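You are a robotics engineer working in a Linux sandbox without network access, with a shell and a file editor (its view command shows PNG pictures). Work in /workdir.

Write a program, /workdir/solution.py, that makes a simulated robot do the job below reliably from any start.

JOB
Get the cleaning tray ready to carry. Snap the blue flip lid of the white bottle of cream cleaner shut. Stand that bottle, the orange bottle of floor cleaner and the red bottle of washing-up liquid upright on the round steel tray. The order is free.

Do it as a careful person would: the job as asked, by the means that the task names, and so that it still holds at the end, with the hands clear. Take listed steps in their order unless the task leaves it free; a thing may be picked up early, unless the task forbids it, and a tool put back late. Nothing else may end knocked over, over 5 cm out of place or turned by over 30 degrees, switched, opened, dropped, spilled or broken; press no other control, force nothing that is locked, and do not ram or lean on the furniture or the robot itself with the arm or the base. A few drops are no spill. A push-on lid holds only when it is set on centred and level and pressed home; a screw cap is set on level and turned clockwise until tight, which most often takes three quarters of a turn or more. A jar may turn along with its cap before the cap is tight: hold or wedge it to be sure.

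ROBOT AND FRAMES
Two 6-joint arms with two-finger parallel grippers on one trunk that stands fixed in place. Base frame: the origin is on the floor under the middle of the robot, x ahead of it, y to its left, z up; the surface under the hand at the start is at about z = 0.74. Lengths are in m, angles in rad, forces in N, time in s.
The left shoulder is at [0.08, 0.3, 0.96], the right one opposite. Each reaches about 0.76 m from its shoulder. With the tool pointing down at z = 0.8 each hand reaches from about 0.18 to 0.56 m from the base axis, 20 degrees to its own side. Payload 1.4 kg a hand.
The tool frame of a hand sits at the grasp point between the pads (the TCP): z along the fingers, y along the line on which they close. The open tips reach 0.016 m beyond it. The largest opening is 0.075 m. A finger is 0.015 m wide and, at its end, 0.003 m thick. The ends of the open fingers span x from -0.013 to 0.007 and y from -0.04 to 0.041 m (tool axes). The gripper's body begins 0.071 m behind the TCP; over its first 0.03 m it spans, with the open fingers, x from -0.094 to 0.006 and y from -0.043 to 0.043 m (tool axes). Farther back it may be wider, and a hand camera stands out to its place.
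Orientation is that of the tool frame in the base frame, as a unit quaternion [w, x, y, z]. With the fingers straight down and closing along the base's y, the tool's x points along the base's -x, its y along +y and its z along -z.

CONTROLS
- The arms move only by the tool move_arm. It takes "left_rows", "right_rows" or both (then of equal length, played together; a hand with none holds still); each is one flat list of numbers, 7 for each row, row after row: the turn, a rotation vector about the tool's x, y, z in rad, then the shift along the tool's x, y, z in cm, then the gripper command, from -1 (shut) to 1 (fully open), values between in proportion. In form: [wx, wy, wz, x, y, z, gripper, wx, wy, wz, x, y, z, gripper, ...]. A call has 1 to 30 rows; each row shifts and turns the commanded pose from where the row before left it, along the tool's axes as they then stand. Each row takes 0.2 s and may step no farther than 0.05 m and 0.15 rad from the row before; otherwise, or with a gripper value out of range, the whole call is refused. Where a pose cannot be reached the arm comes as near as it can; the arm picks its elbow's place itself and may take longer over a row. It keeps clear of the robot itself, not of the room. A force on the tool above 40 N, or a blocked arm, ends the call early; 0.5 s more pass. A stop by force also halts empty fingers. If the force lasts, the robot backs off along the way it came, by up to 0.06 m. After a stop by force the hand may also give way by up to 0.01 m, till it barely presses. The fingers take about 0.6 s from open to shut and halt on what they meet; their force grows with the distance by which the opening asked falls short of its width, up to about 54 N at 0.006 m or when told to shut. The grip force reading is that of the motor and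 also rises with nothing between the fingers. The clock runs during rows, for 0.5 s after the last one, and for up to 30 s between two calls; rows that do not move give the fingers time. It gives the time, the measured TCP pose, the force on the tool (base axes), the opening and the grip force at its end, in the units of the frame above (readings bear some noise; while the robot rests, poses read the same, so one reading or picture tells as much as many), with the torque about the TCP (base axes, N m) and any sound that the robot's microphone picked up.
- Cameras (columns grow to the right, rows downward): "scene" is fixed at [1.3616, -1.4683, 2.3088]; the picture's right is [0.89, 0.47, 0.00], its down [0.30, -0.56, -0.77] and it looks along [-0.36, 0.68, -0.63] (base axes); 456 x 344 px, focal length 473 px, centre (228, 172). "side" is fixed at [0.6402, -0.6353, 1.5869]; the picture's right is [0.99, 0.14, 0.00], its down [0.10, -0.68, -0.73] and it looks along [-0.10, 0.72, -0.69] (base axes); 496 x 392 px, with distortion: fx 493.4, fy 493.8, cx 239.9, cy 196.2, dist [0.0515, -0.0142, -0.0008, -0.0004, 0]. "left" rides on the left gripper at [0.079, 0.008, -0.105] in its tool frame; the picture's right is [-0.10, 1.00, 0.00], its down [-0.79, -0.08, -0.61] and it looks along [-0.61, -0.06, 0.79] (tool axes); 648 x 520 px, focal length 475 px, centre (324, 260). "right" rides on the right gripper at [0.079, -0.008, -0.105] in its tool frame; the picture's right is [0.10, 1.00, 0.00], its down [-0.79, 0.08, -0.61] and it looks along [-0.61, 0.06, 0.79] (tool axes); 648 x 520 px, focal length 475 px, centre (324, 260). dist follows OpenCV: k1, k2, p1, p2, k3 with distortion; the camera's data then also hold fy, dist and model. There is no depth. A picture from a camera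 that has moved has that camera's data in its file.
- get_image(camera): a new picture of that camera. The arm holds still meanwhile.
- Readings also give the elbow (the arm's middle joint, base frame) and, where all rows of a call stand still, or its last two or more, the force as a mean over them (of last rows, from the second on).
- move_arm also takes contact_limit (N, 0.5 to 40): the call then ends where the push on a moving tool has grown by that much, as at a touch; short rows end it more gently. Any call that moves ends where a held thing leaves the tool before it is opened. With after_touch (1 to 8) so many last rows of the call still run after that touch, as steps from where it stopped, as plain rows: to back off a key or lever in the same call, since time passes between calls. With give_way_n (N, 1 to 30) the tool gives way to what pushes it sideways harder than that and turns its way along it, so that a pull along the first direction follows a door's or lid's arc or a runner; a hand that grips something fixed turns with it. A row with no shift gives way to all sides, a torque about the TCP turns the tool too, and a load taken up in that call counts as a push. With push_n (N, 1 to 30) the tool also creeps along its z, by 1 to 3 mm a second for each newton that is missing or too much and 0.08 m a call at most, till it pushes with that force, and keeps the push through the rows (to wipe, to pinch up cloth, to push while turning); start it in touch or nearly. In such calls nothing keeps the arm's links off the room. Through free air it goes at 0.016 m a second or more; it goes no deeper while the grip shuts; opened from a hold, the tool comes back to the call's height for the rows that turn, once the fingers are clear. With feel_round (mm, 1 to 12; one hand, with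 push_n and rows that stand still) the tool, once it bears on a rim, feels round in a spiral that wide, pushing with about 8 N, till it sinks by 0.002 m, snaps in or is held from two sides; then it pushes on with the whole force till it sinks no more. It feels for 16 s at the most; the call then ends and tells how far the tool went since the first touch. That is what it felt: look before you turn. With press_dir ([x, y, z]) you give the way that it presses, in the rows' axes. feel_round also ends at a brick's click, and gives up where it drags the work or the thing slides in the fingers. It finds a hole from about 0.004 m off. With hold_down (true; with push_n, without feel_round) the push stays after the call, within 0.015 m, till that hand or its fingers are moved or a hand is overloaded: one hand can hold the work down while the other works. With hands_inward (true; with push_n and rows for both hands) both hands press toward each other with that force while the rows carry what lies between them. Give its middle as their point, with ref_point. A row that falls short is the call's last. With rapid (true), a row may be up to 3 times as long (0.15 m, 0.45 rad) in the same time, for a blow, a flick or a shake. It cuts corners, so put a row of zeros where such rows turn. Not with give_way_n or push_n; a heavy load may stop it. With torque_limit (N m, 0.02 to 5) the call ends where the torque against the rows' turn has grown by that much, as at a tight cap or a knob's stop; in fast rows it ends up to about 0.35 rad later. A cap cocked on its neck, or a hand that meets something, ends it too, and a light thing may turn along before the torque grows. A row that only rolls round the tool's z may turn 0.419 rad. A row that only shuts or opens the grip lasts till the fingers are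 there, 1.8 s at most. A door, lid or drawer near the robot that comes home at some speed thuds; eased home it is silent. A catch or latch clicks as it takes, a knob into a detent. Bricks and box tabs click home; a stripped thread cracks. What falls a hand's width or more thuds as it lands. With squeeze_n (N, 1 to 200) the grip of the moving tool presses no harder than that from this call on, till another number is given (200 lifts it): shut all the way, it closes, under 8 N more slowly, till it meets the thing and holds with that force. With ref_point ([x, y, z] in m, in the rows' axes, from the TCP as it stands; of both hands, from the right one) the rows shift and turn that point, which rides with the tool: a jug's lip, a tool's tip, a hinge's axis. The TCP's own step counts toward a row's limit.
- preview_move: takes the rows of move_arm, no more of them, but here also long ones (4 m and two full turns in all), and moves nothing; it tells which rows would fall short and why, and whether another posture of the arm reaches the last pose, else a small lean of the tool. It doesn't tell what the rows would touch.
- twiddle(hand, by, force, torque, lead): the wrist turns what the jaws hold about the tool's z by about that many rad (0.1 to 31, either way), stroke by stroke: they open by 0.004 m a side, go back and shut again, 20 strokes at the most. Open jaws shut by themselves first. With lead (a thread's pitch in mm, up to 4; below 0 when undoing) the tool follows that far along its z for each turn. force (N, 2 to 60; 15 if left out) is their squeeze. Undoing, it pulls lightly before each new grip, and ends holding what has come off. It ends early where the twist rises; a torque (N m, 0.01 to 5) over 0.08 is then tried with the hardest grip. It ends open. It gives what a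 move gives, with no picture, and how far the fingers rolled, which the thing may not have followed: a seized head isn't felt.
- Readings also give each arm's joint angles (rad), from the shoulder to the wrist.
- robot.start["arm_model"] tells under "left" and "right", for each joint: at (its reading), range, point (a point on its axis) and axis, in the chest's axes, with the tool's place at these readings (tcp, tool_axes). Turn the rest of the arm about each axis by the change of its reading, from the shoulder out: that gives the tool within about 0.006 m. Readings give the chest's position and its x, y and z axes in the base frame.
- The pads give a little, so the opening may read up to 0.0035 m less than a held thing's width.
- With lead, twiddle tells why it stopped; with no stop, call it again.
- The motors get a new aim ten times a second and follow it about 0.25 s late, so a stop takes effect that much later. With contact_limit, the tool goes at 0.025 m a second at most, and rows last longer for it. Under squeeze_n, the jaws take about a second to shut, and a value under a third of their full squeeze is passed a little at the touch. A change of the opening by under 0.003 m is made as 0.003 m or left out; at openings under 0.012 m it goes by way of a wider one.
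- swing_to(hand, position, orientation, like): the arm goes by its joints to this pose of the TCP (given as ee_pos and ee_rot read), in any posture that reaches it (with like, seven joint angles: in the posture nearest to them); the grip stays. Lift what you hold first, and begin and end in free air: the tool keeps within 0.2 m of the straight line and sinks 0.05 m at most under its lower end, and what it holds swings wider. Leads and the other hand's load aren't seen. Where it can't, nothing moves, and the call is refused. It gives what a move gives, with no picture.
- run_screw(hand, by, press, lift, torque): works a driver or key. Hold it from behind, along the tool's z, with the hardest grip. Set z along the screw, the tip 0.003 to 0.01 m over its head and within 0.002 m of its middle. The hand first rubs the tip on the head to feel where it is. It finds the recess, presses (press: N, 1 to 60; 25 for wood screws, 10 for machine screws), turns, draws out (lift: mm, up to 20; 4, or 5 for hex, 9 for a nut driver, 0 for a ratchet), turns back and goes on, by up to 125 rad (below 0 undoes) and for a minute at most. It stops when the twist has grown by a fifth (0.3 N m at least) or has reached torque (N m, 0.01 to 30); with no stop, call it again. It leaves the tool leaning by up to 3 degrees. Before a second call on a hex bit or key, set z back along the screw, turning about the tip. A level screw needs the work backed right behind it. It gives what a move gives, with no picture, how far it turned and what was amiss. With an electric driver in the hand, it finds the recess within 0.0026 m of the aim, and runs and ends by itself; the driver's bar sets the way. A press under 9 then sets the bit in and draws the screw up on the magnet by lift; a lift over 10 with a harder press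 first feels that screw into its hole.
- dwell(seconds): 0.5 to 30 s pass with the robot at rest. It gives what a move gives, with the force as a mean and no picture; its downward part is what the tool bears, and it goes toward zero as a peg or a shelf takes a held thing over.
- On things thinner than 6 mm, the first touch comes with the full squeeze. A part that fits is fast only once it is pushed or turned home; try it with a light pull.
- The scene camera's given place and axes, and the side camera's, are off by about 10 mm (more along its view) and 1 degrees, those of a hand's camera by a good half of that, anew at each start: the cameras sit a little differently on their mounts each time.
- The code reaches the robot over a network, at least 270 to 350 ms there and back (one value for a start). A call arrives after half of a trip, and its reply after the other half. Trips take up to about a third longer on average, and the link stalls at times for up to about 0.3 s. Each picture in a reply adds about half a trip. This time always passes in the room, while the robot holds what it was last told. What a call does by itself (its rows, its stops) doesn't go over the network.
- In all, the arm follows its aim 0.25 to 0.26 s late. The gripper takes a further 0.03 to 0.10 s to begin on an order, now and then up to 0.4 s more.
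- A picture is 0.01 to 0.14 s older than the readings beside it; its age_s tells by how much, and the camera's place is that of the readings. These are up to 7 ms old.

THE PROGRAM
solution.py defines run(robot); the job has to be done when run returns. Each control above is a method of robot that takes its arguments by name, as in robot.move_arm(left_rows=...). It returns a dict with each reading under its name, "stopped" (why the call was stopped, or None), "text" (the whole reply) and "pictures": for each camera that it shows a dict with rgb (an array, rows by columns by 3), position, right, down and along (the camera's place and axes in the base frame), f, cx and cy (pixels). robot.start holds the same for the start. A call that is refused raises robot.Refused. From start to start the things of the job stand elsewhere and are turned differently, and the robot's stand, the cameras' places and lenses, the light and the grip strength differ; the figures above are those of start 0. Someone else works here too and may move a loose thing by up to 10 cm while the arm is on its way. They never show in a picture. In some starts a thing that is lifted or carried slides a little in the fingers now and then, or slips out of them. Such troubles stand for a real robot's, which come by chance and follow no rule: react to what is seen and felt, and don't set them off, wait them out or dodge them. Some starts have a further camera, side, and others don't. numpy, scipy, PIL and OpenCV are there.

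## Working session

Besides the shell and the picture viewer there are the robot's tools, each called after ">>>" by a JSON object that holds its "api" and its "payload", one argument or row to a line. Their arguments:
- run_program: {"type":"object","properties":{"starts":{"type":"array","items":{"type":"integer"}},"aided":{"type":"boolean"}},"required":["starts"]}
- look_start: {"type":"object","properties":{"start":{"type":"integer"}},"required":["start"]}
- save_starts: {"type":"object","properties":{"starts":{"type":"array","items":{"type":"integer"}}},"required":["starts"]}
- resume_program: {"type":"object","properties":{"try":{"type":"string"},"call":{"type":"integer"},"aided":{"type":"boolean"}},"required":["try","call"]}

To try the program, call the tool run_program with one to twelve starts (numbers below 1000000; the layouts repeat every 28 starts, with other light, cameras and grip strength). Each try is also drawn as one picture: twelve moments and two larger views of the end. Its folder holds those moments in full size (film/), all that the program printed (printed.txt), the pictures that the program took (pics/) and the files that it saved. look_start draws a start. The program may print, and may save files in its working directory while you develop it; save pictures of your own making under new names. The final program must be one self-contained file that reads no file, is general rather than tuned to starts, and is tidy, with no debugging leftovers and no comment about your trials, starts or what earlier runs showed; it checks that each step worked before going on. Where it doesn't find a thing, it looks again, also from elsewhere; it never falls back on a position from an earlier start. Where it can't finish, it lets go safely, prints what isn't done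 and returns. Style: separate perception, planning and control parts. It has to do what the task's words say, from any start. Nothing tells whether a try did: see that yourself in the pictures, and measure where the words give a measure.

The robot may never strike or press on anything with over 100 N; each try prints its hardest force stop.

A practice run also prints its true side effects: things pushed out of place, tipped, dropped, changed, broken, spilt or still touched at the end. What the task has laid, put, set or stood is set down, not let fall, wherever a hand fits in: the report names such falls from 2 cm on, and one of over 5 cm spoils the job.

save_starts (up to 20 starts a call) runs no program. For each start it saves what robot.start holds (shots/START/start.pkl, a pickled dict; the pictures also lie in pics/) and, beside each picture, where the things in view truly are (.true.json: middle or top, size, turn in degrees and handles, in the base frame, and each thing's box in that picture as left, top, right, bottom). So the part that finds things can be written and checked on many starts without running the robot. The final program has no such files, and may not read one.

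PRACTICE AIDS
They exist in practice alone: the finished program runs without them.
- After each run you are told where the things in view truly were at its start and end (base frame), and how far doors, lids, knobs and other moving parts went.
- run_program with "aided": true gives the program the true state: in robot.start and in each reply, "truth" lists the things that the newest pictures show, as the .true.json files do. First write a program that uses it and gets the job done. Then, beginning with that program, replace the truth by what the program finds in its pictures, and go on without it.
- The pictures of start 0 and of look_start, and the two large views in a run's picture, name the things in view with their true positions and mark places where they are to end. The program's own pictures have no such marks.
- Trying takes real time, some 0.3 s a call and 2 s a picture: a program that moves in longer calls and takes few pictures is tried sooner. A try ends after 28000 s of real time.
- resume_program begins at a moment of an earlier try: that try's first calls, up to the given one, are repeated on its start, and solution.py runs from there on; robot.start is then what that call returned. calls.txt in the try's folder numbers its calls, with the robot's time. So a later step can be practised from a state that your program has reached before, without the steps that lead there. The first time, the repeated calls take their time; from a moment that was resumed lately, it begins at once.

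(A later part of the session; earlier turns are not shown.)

```bash
cd /workdir; cat rep.py; cat dev/tail.py; grep -n -i -E "trouble|slip" runs/031_start217/log.txt runs/031_start220/log.txt runs/031_start210/log.txt runs/031_start211/log.txt | head -40
```

```text
"""rep.py run [from [to [things]]]: the dev log, with only some things' columns"""
import sys,glob,re
run=sys.argv[1];a=int(sys.argv[2]) if len(sys.argv)>2 else 0;b=int(sys.argv[3]) if len(sys.argv)>3 else 9999;th=sys.argv[4] if len(sys.argv)>4 else 'wort'
n=0
for l in open(glob.glob(f'/workdir/runs/{run}')[0]+'/log.txt'):
    l=l.rstrip();m=re.search(r'#(\d+)',l)
    if m:n=int(m.group(1))
    if not a<=n<=b: continue
    if ' look ' in l:
        if th=='-':continue
        l=' | '.join(p for k,p in enumerate(l.split(' | ')) if k==0 or p[0] in th and p[1]==' ' or p.startswith('off') or '[\'' in p)
        l=re.sub(r' +\d+\.\ds$','',l)
    l=l.replace('(the readings are from after the stop)','').replace('; the commanded pose is now the measured one','').replace('the force on the tool passed its limit','force')
    print(l[:230])


# ---------------------------------------------------------------- development log (not part of the final program)
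import pickle, time, traceback, builtins
_LOG = open('log.txt', 'w')
def print(*a):
    builtins.print(*a, file=_LOG, flush=True)
    if str(a[0])[:1] not in ' #': builtins.print(*a)
np.set_printoptions(precision=3, suppress=True, linewidth=200)
_NAMES = {'cream cleaner': 'white', 'cleaner bottle': 'orange', 'washing-up liquid': 'red', 'round tray': 'tray', 'cream cleaner flip lid': 'lid'}
class _Spy:
    def __init__(s, robot): s.r = robot; s.start = robot.start; s.Refused = robot.Refused; s.n = 0; s.truth = {}; s.t = 0; s.pics = []; s.last = None
    def __getattr__(s, k):
        f = getattr(s.r, k)
        def call(**kw):
            s.n += 1
            try: r = f(**kw)
            except s.Refused as e: print(f'   #{s.n} refused', e); raise
            s.t = r.get('time_s', s.t)
            if k == 'get_image':
                s.pics.append((kw['camera'], r['pictures'][kw['camera']]))
                s.truth.update({_NAMES[x['name']]: x for x in r.get('truth', []) if x['name'] in _NAMES})
            else:
                s.last = r
                ex = [x for x in r['text'].split('\n') if x and not any(w in x for w in ('_ee_', '_ft_', 'finger_gap', 'gripper_force', 'joint angles', '_elbow', 'chest', 'time_s', 'joints allow', 'mean force', 'stops so far', 'pictures'))]
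                if ex: print(f'   #{s.n} !!', ex)
            return r
        return call
def _wrap(cls, name, show=lambda *a: ''):
    f = getattr(cls, name)
    def g(self, *a, **k):
        print(f'#{SPY.n} t={SPY.t:.0f} {name}', show(self, *a)); return f(self, *a, **k)
    setattr(cls, name, g)
def _mv(m): return f"{m.name} {hand_of(m.side)} pick {m.pick} place {m.place} worry {m.taking_worry:.2f} {m.place_worry:.2f}"
_wrap(Job, 'transfer', lambda s, m: _mv(m)); _wrap(Job, 'put'); _wrap(Job, 'put_away'); _wrap(Job, 'withdraw'); _wrap(Job, 'shut_lid'); _wrap(Job, 'relay'); _wrap(Job, 'survey')
_wrap(Arm, 'load', lambda s, f, at=0: f'{length(s.force):.0f}->{length(f):.0f} gap {s.gap} off {(s.pose.origin - s.stance[:3]) * 1000} F {SPY.last[s.hand + "_ft_force"]}')
def _logged(name):
    f = globals()[name]
    def g(*a, **k):
        t = time.time(); r = f(*a, **k); print('  ', name, [x if isinstance(x, (str, bool, np.bool_)) else round(float(x), 2) for x in r if np.isscalar(x)], f'{time.time() - t:.0f}s'); return r
    globals()[name] = g
for _n in ('plan_deliveries', 'plan_press', 'plan_relay'): _logged(_n)
_look = Job.look
def _row(job):
    B = job.belief; row = ''
    for n, p in B.poses.items():
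        row += f' | {n[0]} s{B.support.get(n, 0):.2f}/{B.sight.get(n, 0)}'
        t = SPY.truth.get(n)
        if t:
            mid = p.place([0, 0, {'white': .1027, 'orange': .124, 'red': .1125, 'tray': .023}[n]]); e = (mid - t['centre']) * 1000
            row += f" {e[0]:.0f},{e[1]:.0f},{e[2]:.0f}" + (f" y{np.degrees(wrap(p.yaw - np.radians(t['yaw']), np.pi)):.0f}" + (f" t{np.degrees(p.tilt):.0f}/{t['tilt']:.0f}" if t['tilt'] > 1 or p.tilt > .03 else '') if n != 'tray' else '')
        else: row += f" {p.origin[0]:.3f},{p.origin[1]:.3f},{p.origin[2]:.3f} y{np.degrees(p.yaw):.0f} t{np.degrees(p.tilt):.0f}"
        if n == 'white': row += f" L{np.degrees(p.lid):.0f}" + (f"/{SPY.truth['lid']['now']:.0f}" if 'lid' in SPY.truth else '')
    return row
def _state(B): return dict(vars(B), poses={n: (p.origin, p.axes, p.lid) for n, p in B.poses.items()}, errors=B.errors.copy(), covariance=B.covariance.copy(), mounts=dict(B.mounts))
def look(self, *cams):
    SPY.truth = {}; t = time.process_time()
    r = _look(self, *cams)
    busy = [a for a in self.arms.values() if a.stance[2] < 1.08]
    print(f"  #{SPY.n} look {''.join(c[0] if c != 'side' else 'd' for c in cams)}{_row(self)}", *(f'| off {((a.pose.origin - a.stance[:3]) * 1000).round().astype(int)} h{self.belief.support.get(a.hand, 0):.2f}' + (f" tip {(self.poses['white'].inverse().place(a.pose.place(FINGERTIP)) * 1000).round(1)}" if a.force[2] < 0 else '') for a in busy), r or '', f'{time.process_time() - t:.1f}s')
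    return r
Job.look = look
def _record(name):
    f = getattr(Belief, name)
    def g(self, views, *a):
        rec = dict(kind=name, n=SPY.n, belief=_state(self), args=a, truth=dict(SPY.truth), views=[(v.camera, dict(p, rgb=cv2.imencode('.jpg', np.asarray(p['rgb']), [1, 97])[1]), {h: (s.joints, s.gap) for h, s in v.arms.items()}) for v, (c, p) in zip(views, SPY.pics[-len(views):])])
        LOOKS.append(rec); r = f(self, views, *a); rec['after'] = _state(self); SPY.pics = []; return r
    setattr(Belief, name, g)
_record('follow'); _record('discover')
LOOKS = []; SWINGS = []
_sw = Arm._swing
def _swing(self, command, *a):
    q0 = self.joints
    try: return _sw(self, command, *a)
    finally: SWINGS.append(dict(n=SPY.n, hand=self.hand, q0=q0, cmd=command, q=self.joints, F=SPY.last[self.hand + '_ft_force'], force=self.force, bias=self.bias, stop=SPY.last['stopped'], gap=self.gap))
Arm._swing = _swing
_run = run
def run(robot):
    global SPY
    SPY = _Spy(robot)
    try: _run(SPY)
    except Exception: print('CRASH', traceback.format_exc()); raise
    finally: pickle.dump(LOOKS, open('looks.pkl', 'wb')); pickle.dump(SWINGS, open('swings.pkl', 'wb')); print('calls', SPY.n, 'cpu', round(time.process_time()))
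runs/031_start217/log.txt:33:Trouble: the bottle slipped out.
runs/031_start217/log.txt:62:Trouble: the right arm met with resistance.
runs/031_start220/log.txt:30:Trouble: the lid did not snap shut.
runs/031_start220/log.txt:52:Trouble: the lid did not snap shut.
runs/031_start220/log.txt:79:Trouble: the lid did not snap shut.
runs/031_start220/log.txt:94:Trouble: the lid did not snap shut.
runs/031_start220/log.txt:153:Trouble: the bottle slipped out.
runs/031_start220/log.txt:179:Trouble: the bottle slipped out.
runs/031_start210/log.txt:34:Trouble: the bottle slipped out.
runs/031_start210/log.txt:62:Trouble: the bottle slipped out.
runs/031_start211/log.txt:68:Trouble: the bottle slipped out.
```

```bash
cd /workdir; cat src/e_plan.py
```

```text
# ======================================================================================
# Planning: clearances
# ======================================================================================

class Trouble(Exception):
    """A step cannot be planned, or did not go as planned."""


class Slip(Trouble):
    def __init__(self):
        super().__init__("the bottle slipped out")


def profile(bottle):
    """Heights, half lengths and half widths of a hull that only narrows upward."""
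    heights, lengths, widths = np.array([section[:3] for section in bottle.body + bottle.cap]).T / 1000
    levels = np.linspace(0, heights[-1], 26)
    return levels, *(np.maximum.accumulate(np.interp(levels - 0.006, heights, size)[::-1])[::-1]
                     for size in (lengths, widths))


PROFILES = {name: profile(bottle) for name, bottle in BOTTLES.items()}


def worry(margin, comfort):
    """0 for a comfortable margin, 1 for none, and steeply more below that."""
    return np.maximum(1 - margin / comfort, 0) ** 3


def gap_to_bottle(name, pose, spheres):
    centres, radii = spheres
    x, y, z = np.moveaxis((centres - pose.origin[..., None, :]) @ pose.axes, -1, 0)
    levels, lengths, widths = PROFILES[name]
    width = np.interp(z, levels, widths)
    beside = np.sqrt(np.maximum(np.abs(x) - np.interp(z, levels, lengths) + width, 0) ** 2 + y ** 2) - width
    beyond = np.maximum(z - levels[-1], -z)
    distance = np.where((beside > 0) & (beyond > 0), np.sqrt(beside ** 2 + beyond ** 2), np.maximum(beside, beyond))
    if pose.lid > LID_NEARLY_SHUT:
        middle = pose.place(lid_pieces(pose.lid)[0].mean(0))
        distance = np.minimum(distance, length(centres - middle[..., None, :]) - 0.02)
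    return (distance - radii).min(-1)


def gap_to_shelf(spheres):
    centres, radii = spheres
    outside = np.stack([centres[..., 0], np.abs(centres[..., 1]), centres[..., 2]], -1) - SHELF_CORNER
    return (length(np.maximum(outside, 0)) + np.minimum(outside.max(-1), 0) - radii).min(-1)


def gap_to_idle_arm(stance, hand, spheres):
    """An arm at its lookout is taken as a thick upright wall from its base to its hand."""
    centres, radii = spheres
    span = (stance[:3] + 0.05 * heading(stance[3]) - BASE[hand])[:2]
    relative = (centres - BASE[hand])[..., :2]
    along = np.clip(relative @ span / (span @ span), 0, 1)
    return (length(relative - along[..., None] * span) - 0.07 - radii).min(-1)


def footprint(name, pose):
    """Three spheres in a row that make up a bottle's cross-section."""
    _, (half_length, *_), (half_width, *_) = PROFILES[name]
    return pose.place([[k * (half_length - half_width), 0, 0.01] for k in (-1, 0, 1)]), half_width


def radial_span(name, pose, tray):
    """The least and the greatest distance of a bottle's foot from the tray's axis."""
    centres, radius = footprint(name, pose)
    away = length((centres - tray.origin)[..., :2])
    return away.min(-1) - radius, away.max(-1) + radius


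def ground_under(name, pose, tray):
    """The height of the table or of the tray's floor under a bottle; None if it is over the tray's wall."""
    nearest, farthest = radial_span(name, pose, tray)
    return TABLE if nearest > TRAY_RADIUS else TABLE + FLOOR_HEIGHT if farthest < FLOOR_RADIUS + 0.015 else None


def reach_out(base, stance, gap, load=0.0):
    """The spheres of an arm in a stance, and the worry about its reach, its joints' stops and the robot's own body."""
    tool = Pose.of_stance(stance)
    joints, spare = inverse(base, tool)
    command = joints + lead_for(base, joints, load * UP) if load else joints
    room = np.minimum(np.minimum(joints, command) - JOINT_LOW, JOINT_HIGH - np.maximum(joints, command))
    room[..., 2] = JOINT_HIGH[2] - joints[..., 2]
    spheres = arm_spheres(base, joints, gap)
    return spheres, (worry(spare + 0.001, 0.02 + 0.00012 * max(load, 0) ** 2) + worry(room.min(-1) - 0.02, 0.2)
                     + worry(gap_to_shelf(spheres) - 0.01, 0.03) + worry(length(tool.place(HAND_CAMERA) - base) - 0.105, 0.05))


class Worktop:
    """The part of the table that is known to be there: what the things spanned when first seen."""

    def __init__(self, poses):
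        points = [poses[name].origin for name in BOTTLES] + list(poses["tray"].place(TRAY_RINGS[1][::4]))
        self.corners = cv2.convexHull(np.array(points, np.float32)[:, :2].copy())[:, 0]
        sides = np.roll(self.corners, -1, 0) - self.corners
        self.normals = sides[:, ::-1] * [1, -1] / length(sides)[:, None]
        self.low, self.high = self.corners.min(0), self.corners.max(0)

    def inset(self, points):
        return (dot(self.corners, self.normals) - points[..., :2] @ self.normals.T).min(-1)


def evolve(cost, low, high, size, rounds, seeds=()):
    """Differential evolution over a box. Gives the best genes and their cost."""
    rng = np.random.default_rng(0)
    genes = rng.uniform(low, high, (size, len(low)))
    genes[:len(seeds)] = np.reshape(seeds, (-1, len(low)))
    values = cost(genes)
    for _ in range(rounds):
        first, second = genes[rng.integers(size, size=(2, size))]
        leader = genes[np.argsort(values)[rng.integers(size // 8, size=size)]]
        mutant = genes + rng.uniform(0.3, 0.9, (size, 1)) * (leader - genes + first - second)
        trial = np.where(rng.random(genes.shape) < rng.uniform(0.2, 1.2, (size, 1)), mutant, genes).clip(low, high)
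        tried = cost(trial)
        better = tried < values
        genes[better], values[better] = trial[better], tried[better]
    return genes[values.argmin()], values.min()


# ======================================================================================
# Planning: which bottle goes where, and how it is held
# ======================================================================================

OPEN_TO_TAKE, OPEN_TO_LEAVE = 0.026, 0.016   # the fingers' opening beyond a cap's width
STEEPEST_GRIP = 0.8
RELAY_COST = 0.5
DETOUR_COSTS = 0.3, 0.08   # where a bottle is in the straight way of the arm, or of its load


def base_of(side):
    return np.where(np.asarray(side)[..., None] > 0, BASE["left"], BASE["right"])


def hand_of(side):
    return "left" if side > 0 else "right"


def bearing(base, point):
    return azimuth_of(point - base)


def stance_at(point, azimuth, pitch):
    return np.stack(np.broadcast_arrays(*np.moveaxis(point, -1, 0), azimuth, pitch), -1)


def grip_stance(name, pose, azimuth, pitch):
    return stance_at(pose.place(BOTTLES[name].grip_height * UP), azimuth, pitch)


def backed_off(stance, back=0.04, up=0.015):
    return stance_at(stance[..., :3] - back * heading(stance[..., 3]) + up * UP, stance[..., 3], stance[..., 4])


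def raised(stance, height):
    return backed_off(stance, 0, height)


def distrust(failures, side, stance):
    """The worry about a stance that resembles ones in which a step has gone wrong."""
    return sum(0.25 * (side * SIDE[hand] > 0) * np.exp(-length((stance - failed) / [0.05, 0.05, 0.05, 0.3, 0.25]) ** 2)
               for hand, failed in failures)


def ease_of_taking(name, poses, base, stance):
    """The worry about taking a bottle in a stance: for the arm alone, and for each other bottle as it stands."""
    bottle = BOTTLES[name]
    (at, own), (before, _) = (reach_out(base, where, bottle.grip_width + OPEN_TO_TAKE, bottle.weight)
                              for where in (stance, backed_off(stance)))
    both = np.concatenate([at[0], before[0]], -2), np.tile(at[1], 2)
    own = own + 0.03 * wrap(stance[..., 3] - bearing(base, stance[..., :3])) ** 2
    if poses[name].lid > LID_NEARLY_SHUT:
        own = own + 2 * np.sin(stance[..., 3] - poses[name].yaw - np.pi / 2) ** 2 \
            + 3 * (np.sin(stance[..., 3] - poses[name].yaw) < 0)
    return own, {other: worry(gap_to_bottle(other, poses[other], both), 0.02) for other in BOTTLES if other != name}


class Transfer:
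    """A bottle taken by a hand and stood at a goal; or arrays of candidates for that."""

    def __init__(self, name, poses, side, goal, pick_azimuth, place_azimuth, pitch):
        self.name, self.side, self.goal = name, side, goal
        self.pick = grip_stance(name, poses[name], pick_azimuth, pitch)
        self.place = grip_stance(name, goal, place_azimuth, pitch)
        bottle, base = BOTTLES[name], base_of(side)
        self.pick_worry, self.pick_crowding = ease_of_taking(name, poses, base, self.pick)
        self.spheres, own = reach_out(base, raised(self.place, 0.012), bottle.grip_width + OPEN_TO_LEAVE, bottle.weight)
        self.place_worry = own + 0.05 * wrap(place_azimuth - bearing(base, goal.origin)) ** 2 + 0.1 * (pitch - 0.35) ** 2
        self.footprint = footprint(name, goal)
        between = raised(np.linspace(self.pick, self.place, 5)[1:-1], 0.025)
        arm = arm_spheres(base, inverse(base, Pose.of_stance(between))[0], bottle.grip_width)
        load = between[..., None, :3] - bottle.grip_height * UP, 0.04
        for other in self.pick_crowding:
            self.pick_crowding[other] = self.pick_crowding[other] + sum(
                cost * ramp(gap_to_bottle(other, poses[other], body).min(0), 0.02, -0.04)
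                for body, cost in zip((arm, load), DETOUR_COSTS))

    @property
    def taking_worry(self):
        return self.pick_worry + sum(self.pick_crowding.values())

    def crowding(self, other, pose, comfort=0.024):
        """The worry about standing the bottle at its goal while another one has that pose."""
        return worry(gap_to_bottle(other, pose, self.spheres), 0.02) + worry(gap_to_bottle(other, pose, self.footprint), comfort)


def delivery(name, poses, genes):
    """The transfer onto the tray for the genes: slot x and y, yaw, the hand's swivel, its pitch, and which hand."""
    x, y, yaw, swivel, pitch, side = np.moveaxis(genes, -1, 0)
    foot = poses["tray"].origin + np.stack([x, y, FLOOR_HEIGHT + 0 * x], -1)
    place, straight = bearing(base_of(side), foot) + swivel, bearing(base_of(side), poses[name].origin)
    pick = straight + wrap(place - (yaw - poses[name].yaw) - straight, np.pi)
    goal = Pose.standing(foot, poses[name].yaw + place - pick)
    return Transfer(name, poses, side, goal, pick, place, pitch)


DELIVERY_LOW = np.array([-0.08, -0.08, -np.pi, -0.8, 0.0, -1])
DELIVERY_HIGH = np.array([0.08, 0.08, np.pi, 0.8, STEEPEST_GRIP, 1])


def plan_deliveries(poses, waiting, relays, failures, earlier):
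    """Slots and an order for the waiting bottles. Gives each one's genes, the first one,
    whether that must be stood somewhere else on the way, and the plan's cost."""
    side, swivel, pitch = (grid.ravel() for grid in np.meshgrid((-1, 1), np.linspace(-1.2, 1.2, 17), np.linspace(0, STEEPEST_GRIP, 7)))
    grips = {name: grip_stance(name, poses[name], bearing(base_of(side), poses[name].origin) + swivel, pitch)
             for name in waiting}
    access = {name: ease_of_taking(name, poses, base_of(side), grips[name]) for name in waiting}
    orders = list(itertools.permutations(waiting))

    def pick_costs(move, gone):
        own, crowding = access[move.name]
        standing = [other for other in crowding if other not in gone]
        direct = move.pick_worry + distrust(failures, move.side, move.pick) + sum(move.pick_crowding[other] for other in standing)
        easiest = np.min(own + distrust(failures, side, grips[move.name]) + sum(crowding[other] for other in standing))
        return direct, easiest + RELAY_COST * (1 + relays[move.name] + 0.4 * len(standing))

    def costs(genes):
        moves = {name: delivery(name, poses, genes[..., 6 * k:6 * k + 6]) for k, name in enumerate(waiting)}
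        pairs = [(name, other) for name in waiting for other in BOTTLES if other != name]
        before = {(name, other): moves[name].crowding(other, poses[other]) for name, other in pairs}
        after = {(name, other): moves[name].crowding(other, moves[other].goal) for name, other in pairs if other in moves}
        alone = sum(move.place_worry + distrust(failures, move.side, move.place)
                    + worry(FLOOR_RADIUS + 0.005 - radial_span(name, move.goal, poses["tray"])[1], 0.018)
                    for name, move in moves.items())
        totals = []
        for order in orders:
            gone = {name: order[:k] for k, name in enumerate(order)}
            totals.append(alone + sum(np.minimum(*pick_costs(moves[name], gone[name])) for name in order)
                          + sum((after if other in gone[name] else before)[name, other] for name, other in pairs))
        return np.array(totals)

    seeds = [np.concatenate([earlier[name] for name in waiting])] if earlier.keys() >= set(waiting) else []
    genes, cost = evolve(lambda genes: costs(genes).min(0), np.tile(DELIVERY_LOW, len(waiting)),
                         np.tile(DELIVERY_HIGH, len(waiting)), 25 * len(waiting), 100 * len(waiting), seeds)
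    plan = dict(zip(waiting, genes.reshape(-1, 6)))
    first = orders[costs(genes).argmin()][0]
    direct, relayed = pick_costs(delivery(first, poses, plan[first]), ())
    return plan, first, relayed < direct, cost


def resting_worry(move, poses, worktop):
    """The worry about standing a bottle on the bare table."""
    return (move.place_worry + worry(worktop.inset(move.goal.origin) + 0.015, 0.03)
            + worry(radial_span(move.name, move.goal, poses["tray"])[0] - TRAY_RADIUS - 0.01, 0.04)
            + worry(gap_to_shelf(move.footprint), 0.06) + 0.2 * length(move.goal.origin - poses[move.name].origin)
            + sum(move.crowding(other, poses[other], 0.06) for other in BOTTLES if other != move.name))


def plan_relay(name, poses, worktop, failures, next_step):
    """A transfer to a spot on the table from where the next step, given as a worry about the poses, is easy."""
    def transfer(genes):
        x, y, pick_swivel, place_swivel, pitch, side = np.moveaxis(genes, -1, 0)
        foot = np.stack([x, y, TABLE + 0 * x], -1)
        pick, place = bearing(base_of(side), poses[name].origin) + pick_swivel, bearing(base_of(side), foot) + place_swivel
        return Transfer(name, poses, side, Pose.standing(foot, poses[name].yaw + place - pick, poses[name].lid), pick, place, pitch)

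    def cost(genes):
        move = transfer(genes)
        return (move.taking_worry + resting_worry(move, poses, worktop) + next_step({**poses, name: move.goal})
                + distrust(failures, move.side, move.pick) + distrust(failures, move.side, move.place))

    genes, least = evolve(cost, np.r_[worktop.low, -1.2, -1.2, 0, -1], np.r_[worktop.high, 1.2, 1.2, STEEPEST_GRIP, 1], 120, 100)
    return transfer(genes), least


def plan_rest(name, hand, stance, poses, worktop):
    """A transfer that takes a held bottle to the nearest free spot on the table."""
    def transfer(genes):
        x, y, place = np.moveaxis(genes, -1, 0)
        goal = Pose.standing(np.stack([x, y, TABLE + 0 * x], -1), poses[name].yaw + place - stance[3], poses[name].lid)
        return Transfer(name, poses, SIDE[hand], goal, stance[3], place, stance[4])

    return transfer(evolve(lambda genes: resting_worry(transfer(genes), poses, worktop),
                           np.r_[worktop.low, -2], np.r_[worktop.high, 2], 80, 50)[0])


# ======================================================================================
# Planning: the lid
# ======================================================================================

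FINGERTIP = np.array([FINGER_UNDERSIDE, 0, TIP_REACH])
HARDEST_PRESS = 32.0


def on_lid(angle):
    """The fingertip's place, in the bottle's frame, that holds the lid at an angle."""
    return LID_PIVOT + turn([-angle, 0, 0]) @ [0, -0.029, LID_TOP - LID_PIVOT[2] + 0.002]


def behind_lid(angle, back=0.018, up=0.0):
    return on_lid(angle) + turn([-min(angle, np.pi / 2), 0, 0]) @ [0, 0, back] + up * UP


def lid_stroke(angle):
    """Fingertip places, with the lid's angle at each. The steps are short, since a quick push tips the bottle."""
    return ([(behind_lid(angle, back), angle) for back in (0.0135, 0.009, 0.0045)]
            + [(on_lid(a), a) for a in np.linspace(angle, LID_CATCH, int((angle - LID_CATCH) / 0.13) + 2)])


def fingertip_stance(point, azimuth, pitch):
    return stance_at(point - Pose.of_stance(stance_at(0 * point, azimuth, pitch)).place(FINGERTIP), azimuth, pitch)


def pressing_worry(poses, failures, side, swivel, pitch):
    """The worry about folding the lid over with a fingertip and pressing it home."""
    bottle, base = poses["white"], base_of(side)
    azimuth = bearing(base, bottle.origin) + swivel
    along_stroke = -dot(heading(azimuth), bottle.axes[..., 1])
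    total = (worry(along_stroke + 0.35, 0.7) + 0.1 * swivel ** 2 + 0.5 * (pitch - 0.85) ** 2
             + distrust(failures, side, fingertip_stance(bottle.place(on_lid(0)), azimuth, pitch)))
    for point, load in ((behind_lid(bottle.lid, up=0.035), 0), (behind_lid(bottle.lid), 0), (on_lid(0), -HARDEST_PRESS)):
        spheres, own = reach_out(base, fingertip_stance(bottle.place(point), azimuth, pitch), 0.0, load)
        total = total + own + sum(worry(gap_to_bottle(other, poses[other], spheres), 0.025) for other in ("orange", "red"))
    return total


def plan_press(poses, failures):
    """The hand, azimuth and pitch for shutting the lid, and the worry about it."""
    (side, swivel, pitch), least = evolve(lambda genes: pressing_worry(poses, failures, *genes.T),
                                          np.array([-1, -1.3, 0.2]), np.array([1, 1.3, 1.2]), 80, 30)
    return hand_of(side), bearing(base_of(side), poses["white"].origin) + swivel, pitch, least


# ======================================================================================
# Planning: ways through the air
# ======================================================================================

LOW_CARRY, HIGH_CARRY = 0.022, 0.066   # the foot's height over the table, away from the tray and over its rim
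LOOKOUT_RADIUS, LOOKOUT_HEIGHT, LOOKOUT_PITCH = 0.27, 1.09, np.radians(72)


def lookout(hand, azimuth):
    """A stance high over the table from which the hand's camera looks out over it."""
    return stance_at(BASE[hand] * [1, 1, 0] + LOOKOUT_RADIUS * heading(azimuth) + LOOKOUT_HEIGHT * UP, azimuth, LOOKOUT_PITCH)


def plan_lookout(hand, targets, busy):
    """The lookout that faces the targets best and leaves room for the other arm's stances."""
    spheres = reach_out(BASE[OTHER[hand]], np.array(busy), FULL_GAP)[0]
    wanted = np.mean(bearing(BASE[hand], np.array(targets)))
    return min((lookout(hand, azimuth) for azimuth in np.radians(np.arange(-70, 71, 5))),
               key=lambda stance: abs(stance[3] - wanted) + 50 * worry(gap_to_idle_arm(stance, hand, spheres).min(), 0.07))


class Way:
    """The search for a clear way between two stances, with or without a bottle in the hand."""

    HELD_DETOUR = (-0.3, -0.3, 0, -0.7, 0), (0.3, 0.3, 0.12, 0.7, 0)
    FREE_DETOUR = (-0.25, -0.25, -0.25, -0.8, -0.6), (0.25, 0.25, 0.25, 0.8, 0.6)

    def __init__(self, hand, gap, poses, idle, worktop, held=None):
        self.hand, self.gap, self.poses, self.idle, self.worktop, self.held = hand, gap, poses, idle, worktop, held

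    def plan(self, start, goal):
        """The stances to hop through."""
        self.start, self.goal = start, goal
        low, high = (np.tile(bound, 2) for bound in (self.HELD_DETOUR if self.held else self.FREE_DETOUR))
        genes = np.zeros(10)
        for size in (32, 80, 200):
            genes = evolve(self._cost, low, high, size, 24 + size // 5, [genes])[0]
            stances = self._stances(genes, 40)
            steps, clearance, strain = self._survey(stances)
            if (clearance.min() > min(0.02, clearance[0], clearance[-1]) - 0.004
                    and strain.max() < max(strain[0], strain[-1]) + 0.2 and not (self.held and genes[2::5].max() > 0.015)):
                break
        if clearance.min() < min(0.004, clearance[0] - 0.003) or strain.max() > max(1.5, strain[0] + 0.5):
            raise Trouble(f"no clear way for the {self.hand} hand")
        longest = np.clip(1.5 * clearance[1:], 0.03, 0.05 if self.held else 0.13)
        chosen = []
        for leg, effort in enumerate(np.cumsum((steps / longest).reshape(3, -1), 1)):
            marks = np.linspace(0, effort[-1], int(np.ceil(effort[-1])) + 1)[1:]
            chosen += list(40 * leg + 1 + np.searchsorted(effort, marks - 1e-9))
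        return stances[chosen]

    def _carried(self, stances):
        pose = self.poses[self.held]
        return Pose.standing(stances[..., :3] - BOTTLES[self.held].grip_height * UP, pose.yaw + stances[..., 3] - self.start[3])

    def _stances(self, genes, count):
        """Points along three legs whose two corners the genes shift off the straight line."""
        shares = np.linspace(0, 3, 3 * count + 1)[:, None]
        corners = np.maximum(1 - np.abs(shares - [1, 2]), 0) @ genes.reshape(*genes.shape[:-1], 2, 5)
        stances = self.start + shares / 3 * (self.goal - self.start) + corners
        if self.held:
            nearest, farthest = radial_span(self.held, self._carried(stances), self.poses["tray"])
            over_rim = np.minimum(ramp(nearest - TRAY_RADIUS, 0.055, 0.02), ramp(farthest - FLOOR_RADIUS, -0.002, 0.03))
            lift = LOW_CARRY + (HIGH_CARRY - LOW_CARRY) * over_rim + corners[..., 2]
            stances[..., 2] = TABLE + lift + BOTTLES[self.held].grip_height
        return stances

    def _survey(self, stances):
        """Along a way: the lengths of its steps, its clearance, and the worry about the arm's reach."""
        spheres, strain = reach_out(BASE[self.hand], stances, self.gap, BOTTLES[self.held].weight if self.held else 0)
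        bodies = [spheres] + ([footprint(self.held, self._carried(stances))] if self.held else [])
        gaps = [gap_to_bottle(name, self.poses[name], body) for name in BOTTLES if name != self.held for body in bodies]
        gaps += [gap_to_idle_arm(self.idle, OTHER[self.hand], spheres), gap_to_shelf(bodies[-1]),
                 (spheres[0][..., 2] - spheres[1]).min(-1) - TABLE - TRAY_HEIGHT]
        return length(np.diff(spheres[0], axis=-3)).max(-1), np.min(gaps, 0), strain

    def _cost(self, genes):
        stances = self._stances(genes, 12)
        steps, clearance, strain = self._survey(stances)
        price = 1 + 8 * strain + 8 * worry(clearance, 0.05) + 40 * worry(clearance, 0.015)
        if self.held:
            height = stances[..., 2] - TABLE - LOW_CARRY - BOTTLES[self.held].grip_height
            price = price + 30 * height + 60 * genes[:, 2::5].max(1, keepdims=True) + 3 * worry(self.worktop.inset(stances) + 0.05, 0.05)
        return (steps * (price[..., 1:] + price[..., :-1]) / 2).sum(-1)
```

```bash
cd /workdir; python rep.py 031_start220 0 420 w
```

```text
#10 t=11 survey
  #47 look sdlr | w s0.71/256 -0,-0,0 y0 L109/110
#47 t=68 shut_lid
   plan_press ['right', 0.19, 0.3, 0.16] 1s
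  #61 look sdlr | w s0.73/326 0,-0,0 y0 L109/110 | off [-1  0 -4] h0.85
  #69 look sdlr | w s0.74/350 0,-0,0 y-1 L109/110 | off [ 2  1 -2] h0.91
  #75 look sdr | w s0.75/338 0,-1,0 y-1 L109/110 | off [1 1 1] h0.87
  #82 look sdr | w s0.77/406 -0,-1,0 y-1 L109/110 | off [ 1  0 -4] h0.88
  #92 look sdr | w s0.78/377 -0,-1,-0 y-1 L96/97 | off [ 1 -3  1] h0.90
  #101 look sdr | w s0.75/375 -0,-0,-0 y-1 L61/62 | off [0 0 5] h0.84
  #110 look sdr | w s0.73/356 -0,-0,-0 y-1 L23/25 | off [0 0 1] h0.81
  #116 look sdr | w s0.74/309 0,-0,0 y-0 L6/9 | off [-1  0  0] h0.82
#116 t=136 load 0->2 gap 0.0 off [-1.221  0.36   0.073] F [-0.1, -0.2, 1.3]
  #121 look sdr | w s0.77/301 0,-0,0 y-0 L5/5 | off [-2  0 -2] h0.85 tip [  1.5  -7.6 217.5]
#121 t=140 load 2->5 gap 0.0 off [-2.818 -0.994 -2.477] F [1.2, 0.7, 3.5]
  #126 look sdr | w s0.77/297 0,-1,0 y-0 L4/5 | off [-3 -2 -3] h0.85 tip [  1.5  -6.5 216.9]
#126 t=144 load 5->8 gap 0.0 off [-3.796 -3.447 -2.845] F [-3.7, -0.1, 5.8]
  #131 look sdr | w s0.74/296 0,-1,0 y-0 L3/4 | off [-2 -5 -5] h0.78 tip [ -0.8  -4.6 215. ]
#131 t=148 load 8->11 gap 0.0 off [-1.298 -7.877 -4.821] F [-5.1, -0.4, 8.5]
  #136 look sdr | w s0.75/290 0,-0,0 y-0 L2/4 | off [ 0 -8 -6] h0.79 tip [ -2.5  -4.9 214.3]
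#136 t=153 load 11->14 gap 0.0 off [  1.722 -10.103  -5.517] F [-2.8, -1.4, 10.7]
  #141 look sdr | w s0.74/288 0,-0,0 y-0 L1/4 | off [  2 -12  -6] h0.74 tip [ -3.2  -2.7 213.5]
#141 t=157 load 14->17 gap 0.0 off [  3.703 -13.566  -6.279] F [2.3, -1.3, 14.0]
  #146 look sdr | w s0.73/289 0,-0,0 y-0 L0/4 | off [  1 -12  -7] h0.76 tip [ -0.2  -4.3 213. ]
#146 t=161 load 17->20 gap 0.0 off [  0.611 -11.758  -6.676] F [-0.1, -1.3, 16.0]
   #148 !! ['stopped (right hand): the arm was blocked (hand on something outside)']
  #151 look sdr | w s0.69/295 -0,-1,0 y-0 L1/5 | off [  6 -12  -5] h0.64 tip [ -7.1  -4.8 216. ]
#151 t=165 load 20->0 gap 0.0 off [ 5.061 -2.691 -4.785] F [-7.3, -0.6, 2.2]
  #165 look sdr | w s0.78/322 -0,-0,-0 y-0 L4/5 | off [ 1  1 -3] h0.81
Trouble: the lid did not snap shut.
  #172 look sdlr | w s0.75/272 0,-0,0 y-0 L4/5 | off [ 0  0 -2] h0.76
#172 t=184 withdraw
  #183 look sdlr | w s0.77/362 -0,-1,0 y-0 L4/5
#183 t=195 shut_lid
   plan_press ['right', 0.49, 0.2, 0.31] 0s
  #194 look sdlr | w s0.78/304 -0,-1,0 y-0 L4/5 | off [1 2 1] h0.84
  #200 look sdr | w s0.74/211 -0,-1,0 y-0 L4/5 | off [ 1 -1  5] h0.00
  #208 look sdr | w s0.78/317 -0,-1,0 y-0 L4/5 | off [ 1  0 -2] h0.85
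  #217 look sdr | w s0.67/300 -0,-1,0 y-1 L4/5 | off [ 0 -1 -1] h0.62
#217 t=229 load 0->2 gap 0.0 off [-0.49  -0.6   -0.931] F [-5.9, 1.7, -1.6]
  #222 look sdr | w s0.69/301 -0,-1,0 y-1 L4/5 | off [ 0 -2 -2] h0.64 tip [  0.5  -6.2 217.5]
#222 t=233 load 2->5 gap 0.0 off [-0.807 -3.415 -2.355] F [-1.9, 0.7, 1.2]
  #227 look sdr | w s0.69/295 -0,-1,0 y-1 L3/5 | off [-1 -3 -3] h0.65 tip [  0.5  -6.2 216.9]
#227 t=238 load 5->8 gap 0.0 off [-1.127 -5.028 -2.869] F [1.5, 0.7, 4.2]
  #232 look sdr | w s0.69/293 -0,-1,0 y-1 L3/4 | off [-1 -6 -4] h0.63 tip [  0.3  -5.2 215.7]
#232 t=242 load 8->11 gap 0.0 off [-1.206 -8.276 -4.054] F [3.8, -0.8, 7.1]
  #237 look sdr | w s0.67/285 -0,-1,0 y0 L3/4 | off [ -3 -10  -9] h0.56 tip [  2.1  -3.2 210.7]
#237 t=246 load 11->14 gap 0.0 off [ -4.28  -13.11   -8.825] F [1.4, -0.9, 10.7]
  #242 look sdr | w s0.69/285 -0,-1,0 y-0 L2/4 | off [-13 -13 -11] h0.65 tip [ 10.8  -2.7 208. ]
#242 t=251 load 14->0 gap 0.0 off [-10.696  -4.241 -11.327] F [0.9, -0.2, 13.5]
  #254 look sdr | w s0.77/329 -0,-1,-0 y-1 L4/5 | off [2 0 1] h0.80
Trouble: the lid did not snap shut.
  #261 look sdlr | w s0.75/250 -0,-1,-0 y-1 L4/5 | off [ 0 -2 -2] h0.00
#261 t=268 withdraw
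  #273 look sdlr | w s0.76/380 -1,-1,-0 y-0 L4/5
#273 t=280 shut_lid
   plan_press ['right', 0.0, 0.29, 0.43] 0s
  #281 look sdlr | w s0.78/385 -1,-1,-0 y-0 L4/5
  #289 look sdlr | w s0.77/318 -1,-1,-0 y-0 L4/5 | off [2 0 3] h0.87
  #295 look sdr | w s0.74/211 -1,-1,-0 y-0 L4/5 | off [-1 -1  4] h0.00
  #303 look sdr | w s0.79/343 -1,-2,0 y-1 L4/5 | off [-1  0 -7] h0.87
  #312 look sdr | w s0.74/295 -0,-2,0 y-0 L1/5 | off [-1 -2 -4] h0.73
#312 t=318 load 0->2 gap 0.0 off [-0.935 -2.237 -3.992] F [-3.4, 0.5, -0.6]
  #317 look sdr | w s0.75/294 -0,-2,0 y-0 L1/5 | off [-2 -2 -4] h0.78 tip [  2.1  -6.  215.5]
#317 t=322 load 2->5 gap 0.0 off [-3.341 -3.599 -4.119] F [-5.9, -0.2, 1.9]
  #322 look sdr | w s0.74/291 -0,-2,0 y-0 L1/5 | off [-2 -4 -4] h0.76 tip [  1.   -5.5 215.8]
#322 t=326 load 5->8 gap 0.0 off [-2.87  -6.083 -3.737] F [-1.9, -0.4, 5.4]
  #327 look sdr | w s0.75/289 -0,-2,0 y-0 L1/4 | off [-2 -6 -4] h0.77 tip [  0.1  -5.1 215.2]
#327 t=330 load 8->11 gap 0.0 off [-2.07  -8.776 -4.339] F [0.6, -0.5, 8.2]
  #332 look sdr | w s0.73/288 -1,-2,0 y-0 L1/4 | off [ -1 -11  -6] h0.74 tip [ -0.7  -3.3 213.5]
#332 t=335 load 11->14 gap 0.0 off [ -0.867 -13.214  -5.887] F [-0.2, -0.9, 10.8]
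  #337 look sdr | w s0.72/285 -1,-2,0 y-0 L0/4 | off [  0 -12  -6] h0.70 tip [ -2.2  -4.  213.1]
#337 t=339 load 14->17 gap 0.0 off [  1.832 -12.625  -6.433] F [1.7, -0.6, 13.9]
  #342 look sdr | w s0.72/291 -1,-2,0 y-0 L0/4 | off [ -1 -13  -5] h0.75 tip [  0.9  -3.7 214.3]
#342 t=343 load 17->20 gap 0.0 off [ -1.596 -12.718  -5.18 ] F [-2.5, -1.3, 17.2]
  #347 look sdr | w s0.66/294 -1,-2,0 y-0 L1/5 | off [  5 -14  -4] h0.58 tip [ -7.2  -2.8 216.3]
#347 t=348 load 20->0 gap 0.0 off [ 6.149 -4.945 -4.058] F [-5.5, -0.3, -1.0]
  #361 look sdr | w s0.78/316 -1,-2,-0 y-0 L4/5 | off [ 2 -3  2] h0.82
Trouble: the lid did not snap shut.
  #368 look sdlr | w s0.77/254 -1,-2,0 y-0 L4/5 | off [-1  1 -2] h0.00
#368 t=367 withdraw
  #379 look sdlr | w s0.78/386 -1,-2,0 y-0 L4/5
#379 t=378 shut_lid
   plan_press ['right', 0.51, 0.2, 0.57] 0s
  #388 look sdlr | w s0.79/338 -1,-2,0 y-0 L4/5
  #396 look sdlr | w s0.77/284 -1,-2,0 y-0 L4/5 | off [1 1 2] h0.76
  #402 look sdr | w s0.75/211 -1,-2,0 y-0 L4/5 | off [ 0 -1  4] h0.00
  #410 look sdr | w s0.78/319 -1,-2,0 y-1 L3/5 | off [ 0  0 -1] h0.85
  #419 look sdr | w s0.69/299 -1,-2,0 y-0 L1/5 | off [-1 -1 -1] h0.60
#419 t=417 load 0->2 gap 0.0 off [-1.437 -1.449 -0.955] F [-6.7, 0.2, -0.2]
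```

```bash
cd /workdir; sed -n 22,72p runs/031_start217/log.txt | cut -c1-260
```

```text
#134 t=145 withdraw 
  #143 look sdlr | w s0.83/413 -1,3,-0 y-1 L0/-0 | o s0.74/313 2,2,1 y-0 | r s0.60/260 2,0,1 y-2 | t s0.89/553 -3,0,-1  0.7s
   plan_deliveries ['white', np.False_, 1.21] 6s
#143 t=154 transfer white right pick [0.522 0.005 0.943 0.604 0.161] place [ 0.791 -0.206  0.946  0.118  0.161] worry 0.00 0.00
  #156 look sdlr | w s0.83/400 -2,3,-0 y-1 L0/-0 | o s0.78/341 1,1,1 y-1 | r s0.64/328 1,-1,1 y-2 | t s0.89/404 -4,-1,-1 | off [  5  -6 -17] h0.85  0.6s
  #162 look sdr | w s0.73/270 -2,2,0 y-1 L0/-0 | o s0.78/223 1,1,1 y-1 | r s0.61/311 0,-1,1 y-2 | t s0.91/313 -5,-1,-1 | off [ 1  0 -3] h0.60  0.5s
  #169 look sdr | w s0.72/288 -3,2,0 y-1 L0/-0 | o s0.75/215 1,1,1 y-0 | r s0.59/307 0,-1,1 y-2 | t s0.91/313 -5,-1,-1 | off [ 1 -1  0] h0.62  0.5s
#170 t=190 load 0->6 gap 0.0425 off [ 1.113 -0.545  0.193] F [-1.9, -0.9, 0.2]
  #180 look sdlr | w s0.68/339 -2,2,1 y-1 t2/2 L1/0 | o s0.79/289 1,0,1 y-1 | r s0.58/291 0,-2,1 y-2 | t s0.91/344 -5,-1,-0 | off [ -1  -2 -11] h0.59  0.7s
#180 t=196 put 
   #182 !! ['stopped (right hand): the held thing left the tool; the commanded pose is now the measured one']
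Trouble: the bottle slipped out.
  #189 look sdlr | w s0.81/332 -4,3,1 y-1 L0/-0 | o s0.80/253 1,0,1 y-1 | r s0.60/261 0,-2,1 y-2 | t s0.90/389 -5,-1,-1 | off [-2  3  5] h0.00  0.5s
#189 t=204 withdraw 
  #203 look sdlr | w s0.82/408 -2,1,0 y-1 L0/-0 | o s0.75/337 1,0,1 y-1 | r s0.60/261 0,-2,1 y-2 | t s0.90/545 -5,-2,-1  0.6s
   plan_deliveries ['white', np.False_, 1.0] 6s
#203 t=219 transfer white right pick [ 0.551 -0.021  0.943 -0.35   0.076] place [ 0.793 -0.282  0.946  0.192  0.076] worry 0.02 0.01
  #216 look sdlr | w s0.84/320 -2,0,-0 y-2 L0/-0 | o s0.72/375 0,-1,1 y-0 | r s0.62/322 0,-3,1 y-2 | t s0.88/360 -5,-2,-1 | off [  3  -3 -10] h0.67  0.6s
  #222 look sdr | w s0.78/332 -3,-0,-0 y-2 L0/-0 | o s0.78/215 -0,-1,1 y-1 | r s0.59/261 -1,-3,1 y-2 | t s0.91/313 -6,-2,-1 | off [2 5 5] h0.69  0.5s
  #229 look sdr | w s0.69/318 -3,0,-0 y-2 L0/-0 | o s0.82/192 -0,-1,1 y-1 | r s0.59/262 -1,-3,1 y-3 | t s0.91/313 -6,-2,-1 | off [ 0 -1  1] h0.68  0.5s
#230 t=254 load 0->6 gap 0.0389 off [ 0.732 -0.886  1.071] F [-3.0, -2.2, 1.9]
  #240 look sdlr | w s0.62/321 -4,1,0 y-2 t2/2 L0/0 | o s0.75/320 -0,-1,1 y-0 | r s0.62/281 -0,-3,1 y-3 | t s0.91/313 -6,-2,-1 | off [ -1   0 -15] h0.62  0.6s
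#240 t=261 put 
  #247 look sdlr | w s0.58/307 -4,-0,1 y-2 t3/3 L1/0 | o s0.72/316 0,-1,1 y-0 | r s0.60/262 -0,-3,1 y-3 | t s0.91/321 -6,-3,-0 | off [ -2  -7 -11] h0.58  0.6s
  #258 look sdlr | w s0.62/241 -6,-5,2 y-4 t3/3 L0/0 | o s0.74/369 1,-2,1 y-0 | r s0.61/282 0,-4,1 y-3 | t s0.88/276 -6,-4,-0 | off [-3  1 -1] h0.64  0.6s
  #265 look sdlr | w s0.50/226 -6,-6,3 y-3 t2/3 L0/0 | o s0.74/368 1,-3,1 y-0 | r s0.62/282 1,-5,1 y-3 | t s0.87/286 -6,-5,0 | off [-3 -1 -4] h0.45  0.9s
  #271 look sdlr | w s0.46/232 -6,-7,2 y-2 L0/0 | o s0.74/368 1,-3,1 y-0 | r s0.61/282 1,-5,1 y-3 | t s0.88/283 -6,-5,0 | off [ 0 -1 -1] h0.43  0.9s
#274 t=294 load 6->0 gap 0.0385 off [ 1.326 -0.621  5.67 ] F [6.2, -0.7, -3.5]
#280 t=301 withdraw 
  #293 look sdlr | w s0.65/374 -6,-6,-0 y-0 L0/-0 | o s0.67/384 1,-3,1 y-1 | r s0.65/378 1,-5,1 y-3 | t s0.88/441 -6,-5,-0  0.6s
   plan_deliveries ['orange', np.False_, 1.04] 2s
#293 t=312 transfer orange right pick [0.669 0.159 0.982 0.65  0.   ] place [ 0.763 -0.205  0.985 -0.196  0.   ] worry 0.31 0.02
  #303 look sdlr | w s0.64/355 -6,-6,0 y-1 L0/-0 | o s0.78/338 1,-3,1 y-0 | r s0.64/387 1,-6,1 y-3 | t s0.88/370 -6,-5,-0 | off [ 4 -3 -7] h0.74  0.6s
  #311 look sdlr | w s0.63/279 -7,-6,0 y-1 L0/-0 | o s0.78/311 1,-3,1 y-1 | r s0.61/301 0,-6,1 y-3 | t s0.88/321 -7,-5,-0 | off [  2  -5 -10] h0.72  0.5s
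  #317 look sdr | w s0.68/254 -7,-6,0 y-0 L0/-0 | o s0.66/240 0,-3,1 y-1 | r s0.59/278 -0,-6,1 y-3 | t s0.88/261 -7,-5,-0 | off [-1 -3 -5] h0.62  0.4s
  #325 look sdr | w s0.68/254 -7,-6,0 y-0 L0/-0 | o s0.71/267 0,-3,1 y-1 | r s0.59/307 -0,-5,1 y-3 | t s0.87/253 -7,-5,-0 | off [-1 -1 -1] h0.67  0.4s
#326 t=349 load 0->10 gap 0.0382 off [-1.577 -0.495  0.752] F [-4.0, -3.2, -0.5]
  #337 look sdlr | w s0.62/280 -7,-6,0 y-0 L0/-0 | o s0.72/289 -0,-3,3 y-2 t2/2 | r s0.59/275 -0,-6,1 y-3 | t s0.83/325 -6,-5,-0 | off [  0   0 -10] h0.61  0.6s
#337 t=356 put 
   #338 !! ['stopped (right hand): the force on the tool passed its limit at 40 N (the readings are from after the stop); the commanded pose is now the measured one']
Trouble: the right arm met with resistance.
#338 t=360 put_away 
  #343 look sdlr | w s0.64/268 -7,-6,-0 y-0 L0/-0 | o s0.67/306 -1,-2,2 y-2 | r s0.60/292 -0,-5,1 y-3 | t s0.85/316 -7,-5,-0 | off [2 2 8] h0.74  0.4s
#343 t=362 load 0->0 gap 0.0382 off [0. 0. 0.] F [4.3, 2.8, 2.8]
  #353 look sdlr | w s0.61/341 -7,-6,-0 y-0 L0/-0 | o s0.70/280 -1,-3,1 y-1 | r s0.59/262 -0,-5,1 y-3 | t s0.85/336 -7,-5,-0 | off [ 0  0 -1] h0.00  0.3s
#353 t=371 withdraw 
  #364 look sdlr | w s0.62/476 -7,-6,-0 y-0 L0/-0 | o s0.71/346 -1,-3,1 y-1 | r s0.64/363 -1,-5,1 y-3 | t s0.87/470 -7,-5,-1  0.4s
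   plan_deliveries ['orange', np.False_, 0.78] 2s
#364 t=382 transfer orange right pick [0.672 0.135 0.982 0.634 0.   ] place [ 0.754 -0.204  0.984  0.401  0.   ] worry 0.04 0.02
  #373 look sdlr | w s0.65/458 -7,-6,-0 y-0 L0/-0 | o s0.77/390 -1,-3,1 y-1 | r s0.64/356 -1,-5,1 y-3 | t s0.88/419 -7,-5,-1 | off [ 1 -2 -5] h0.75  0.4s
  #383 look sdlr | w s0.66/273 -7,-6,-0 y-0 L0/-0 | o s0.79/318 -1,-3,1 y-1 | r s0.60/278 -1,-5,1 y-3 | t s0.87/369 -7,-5,-1 | off [ 3 -5 -9] h0.73  0.6s
```

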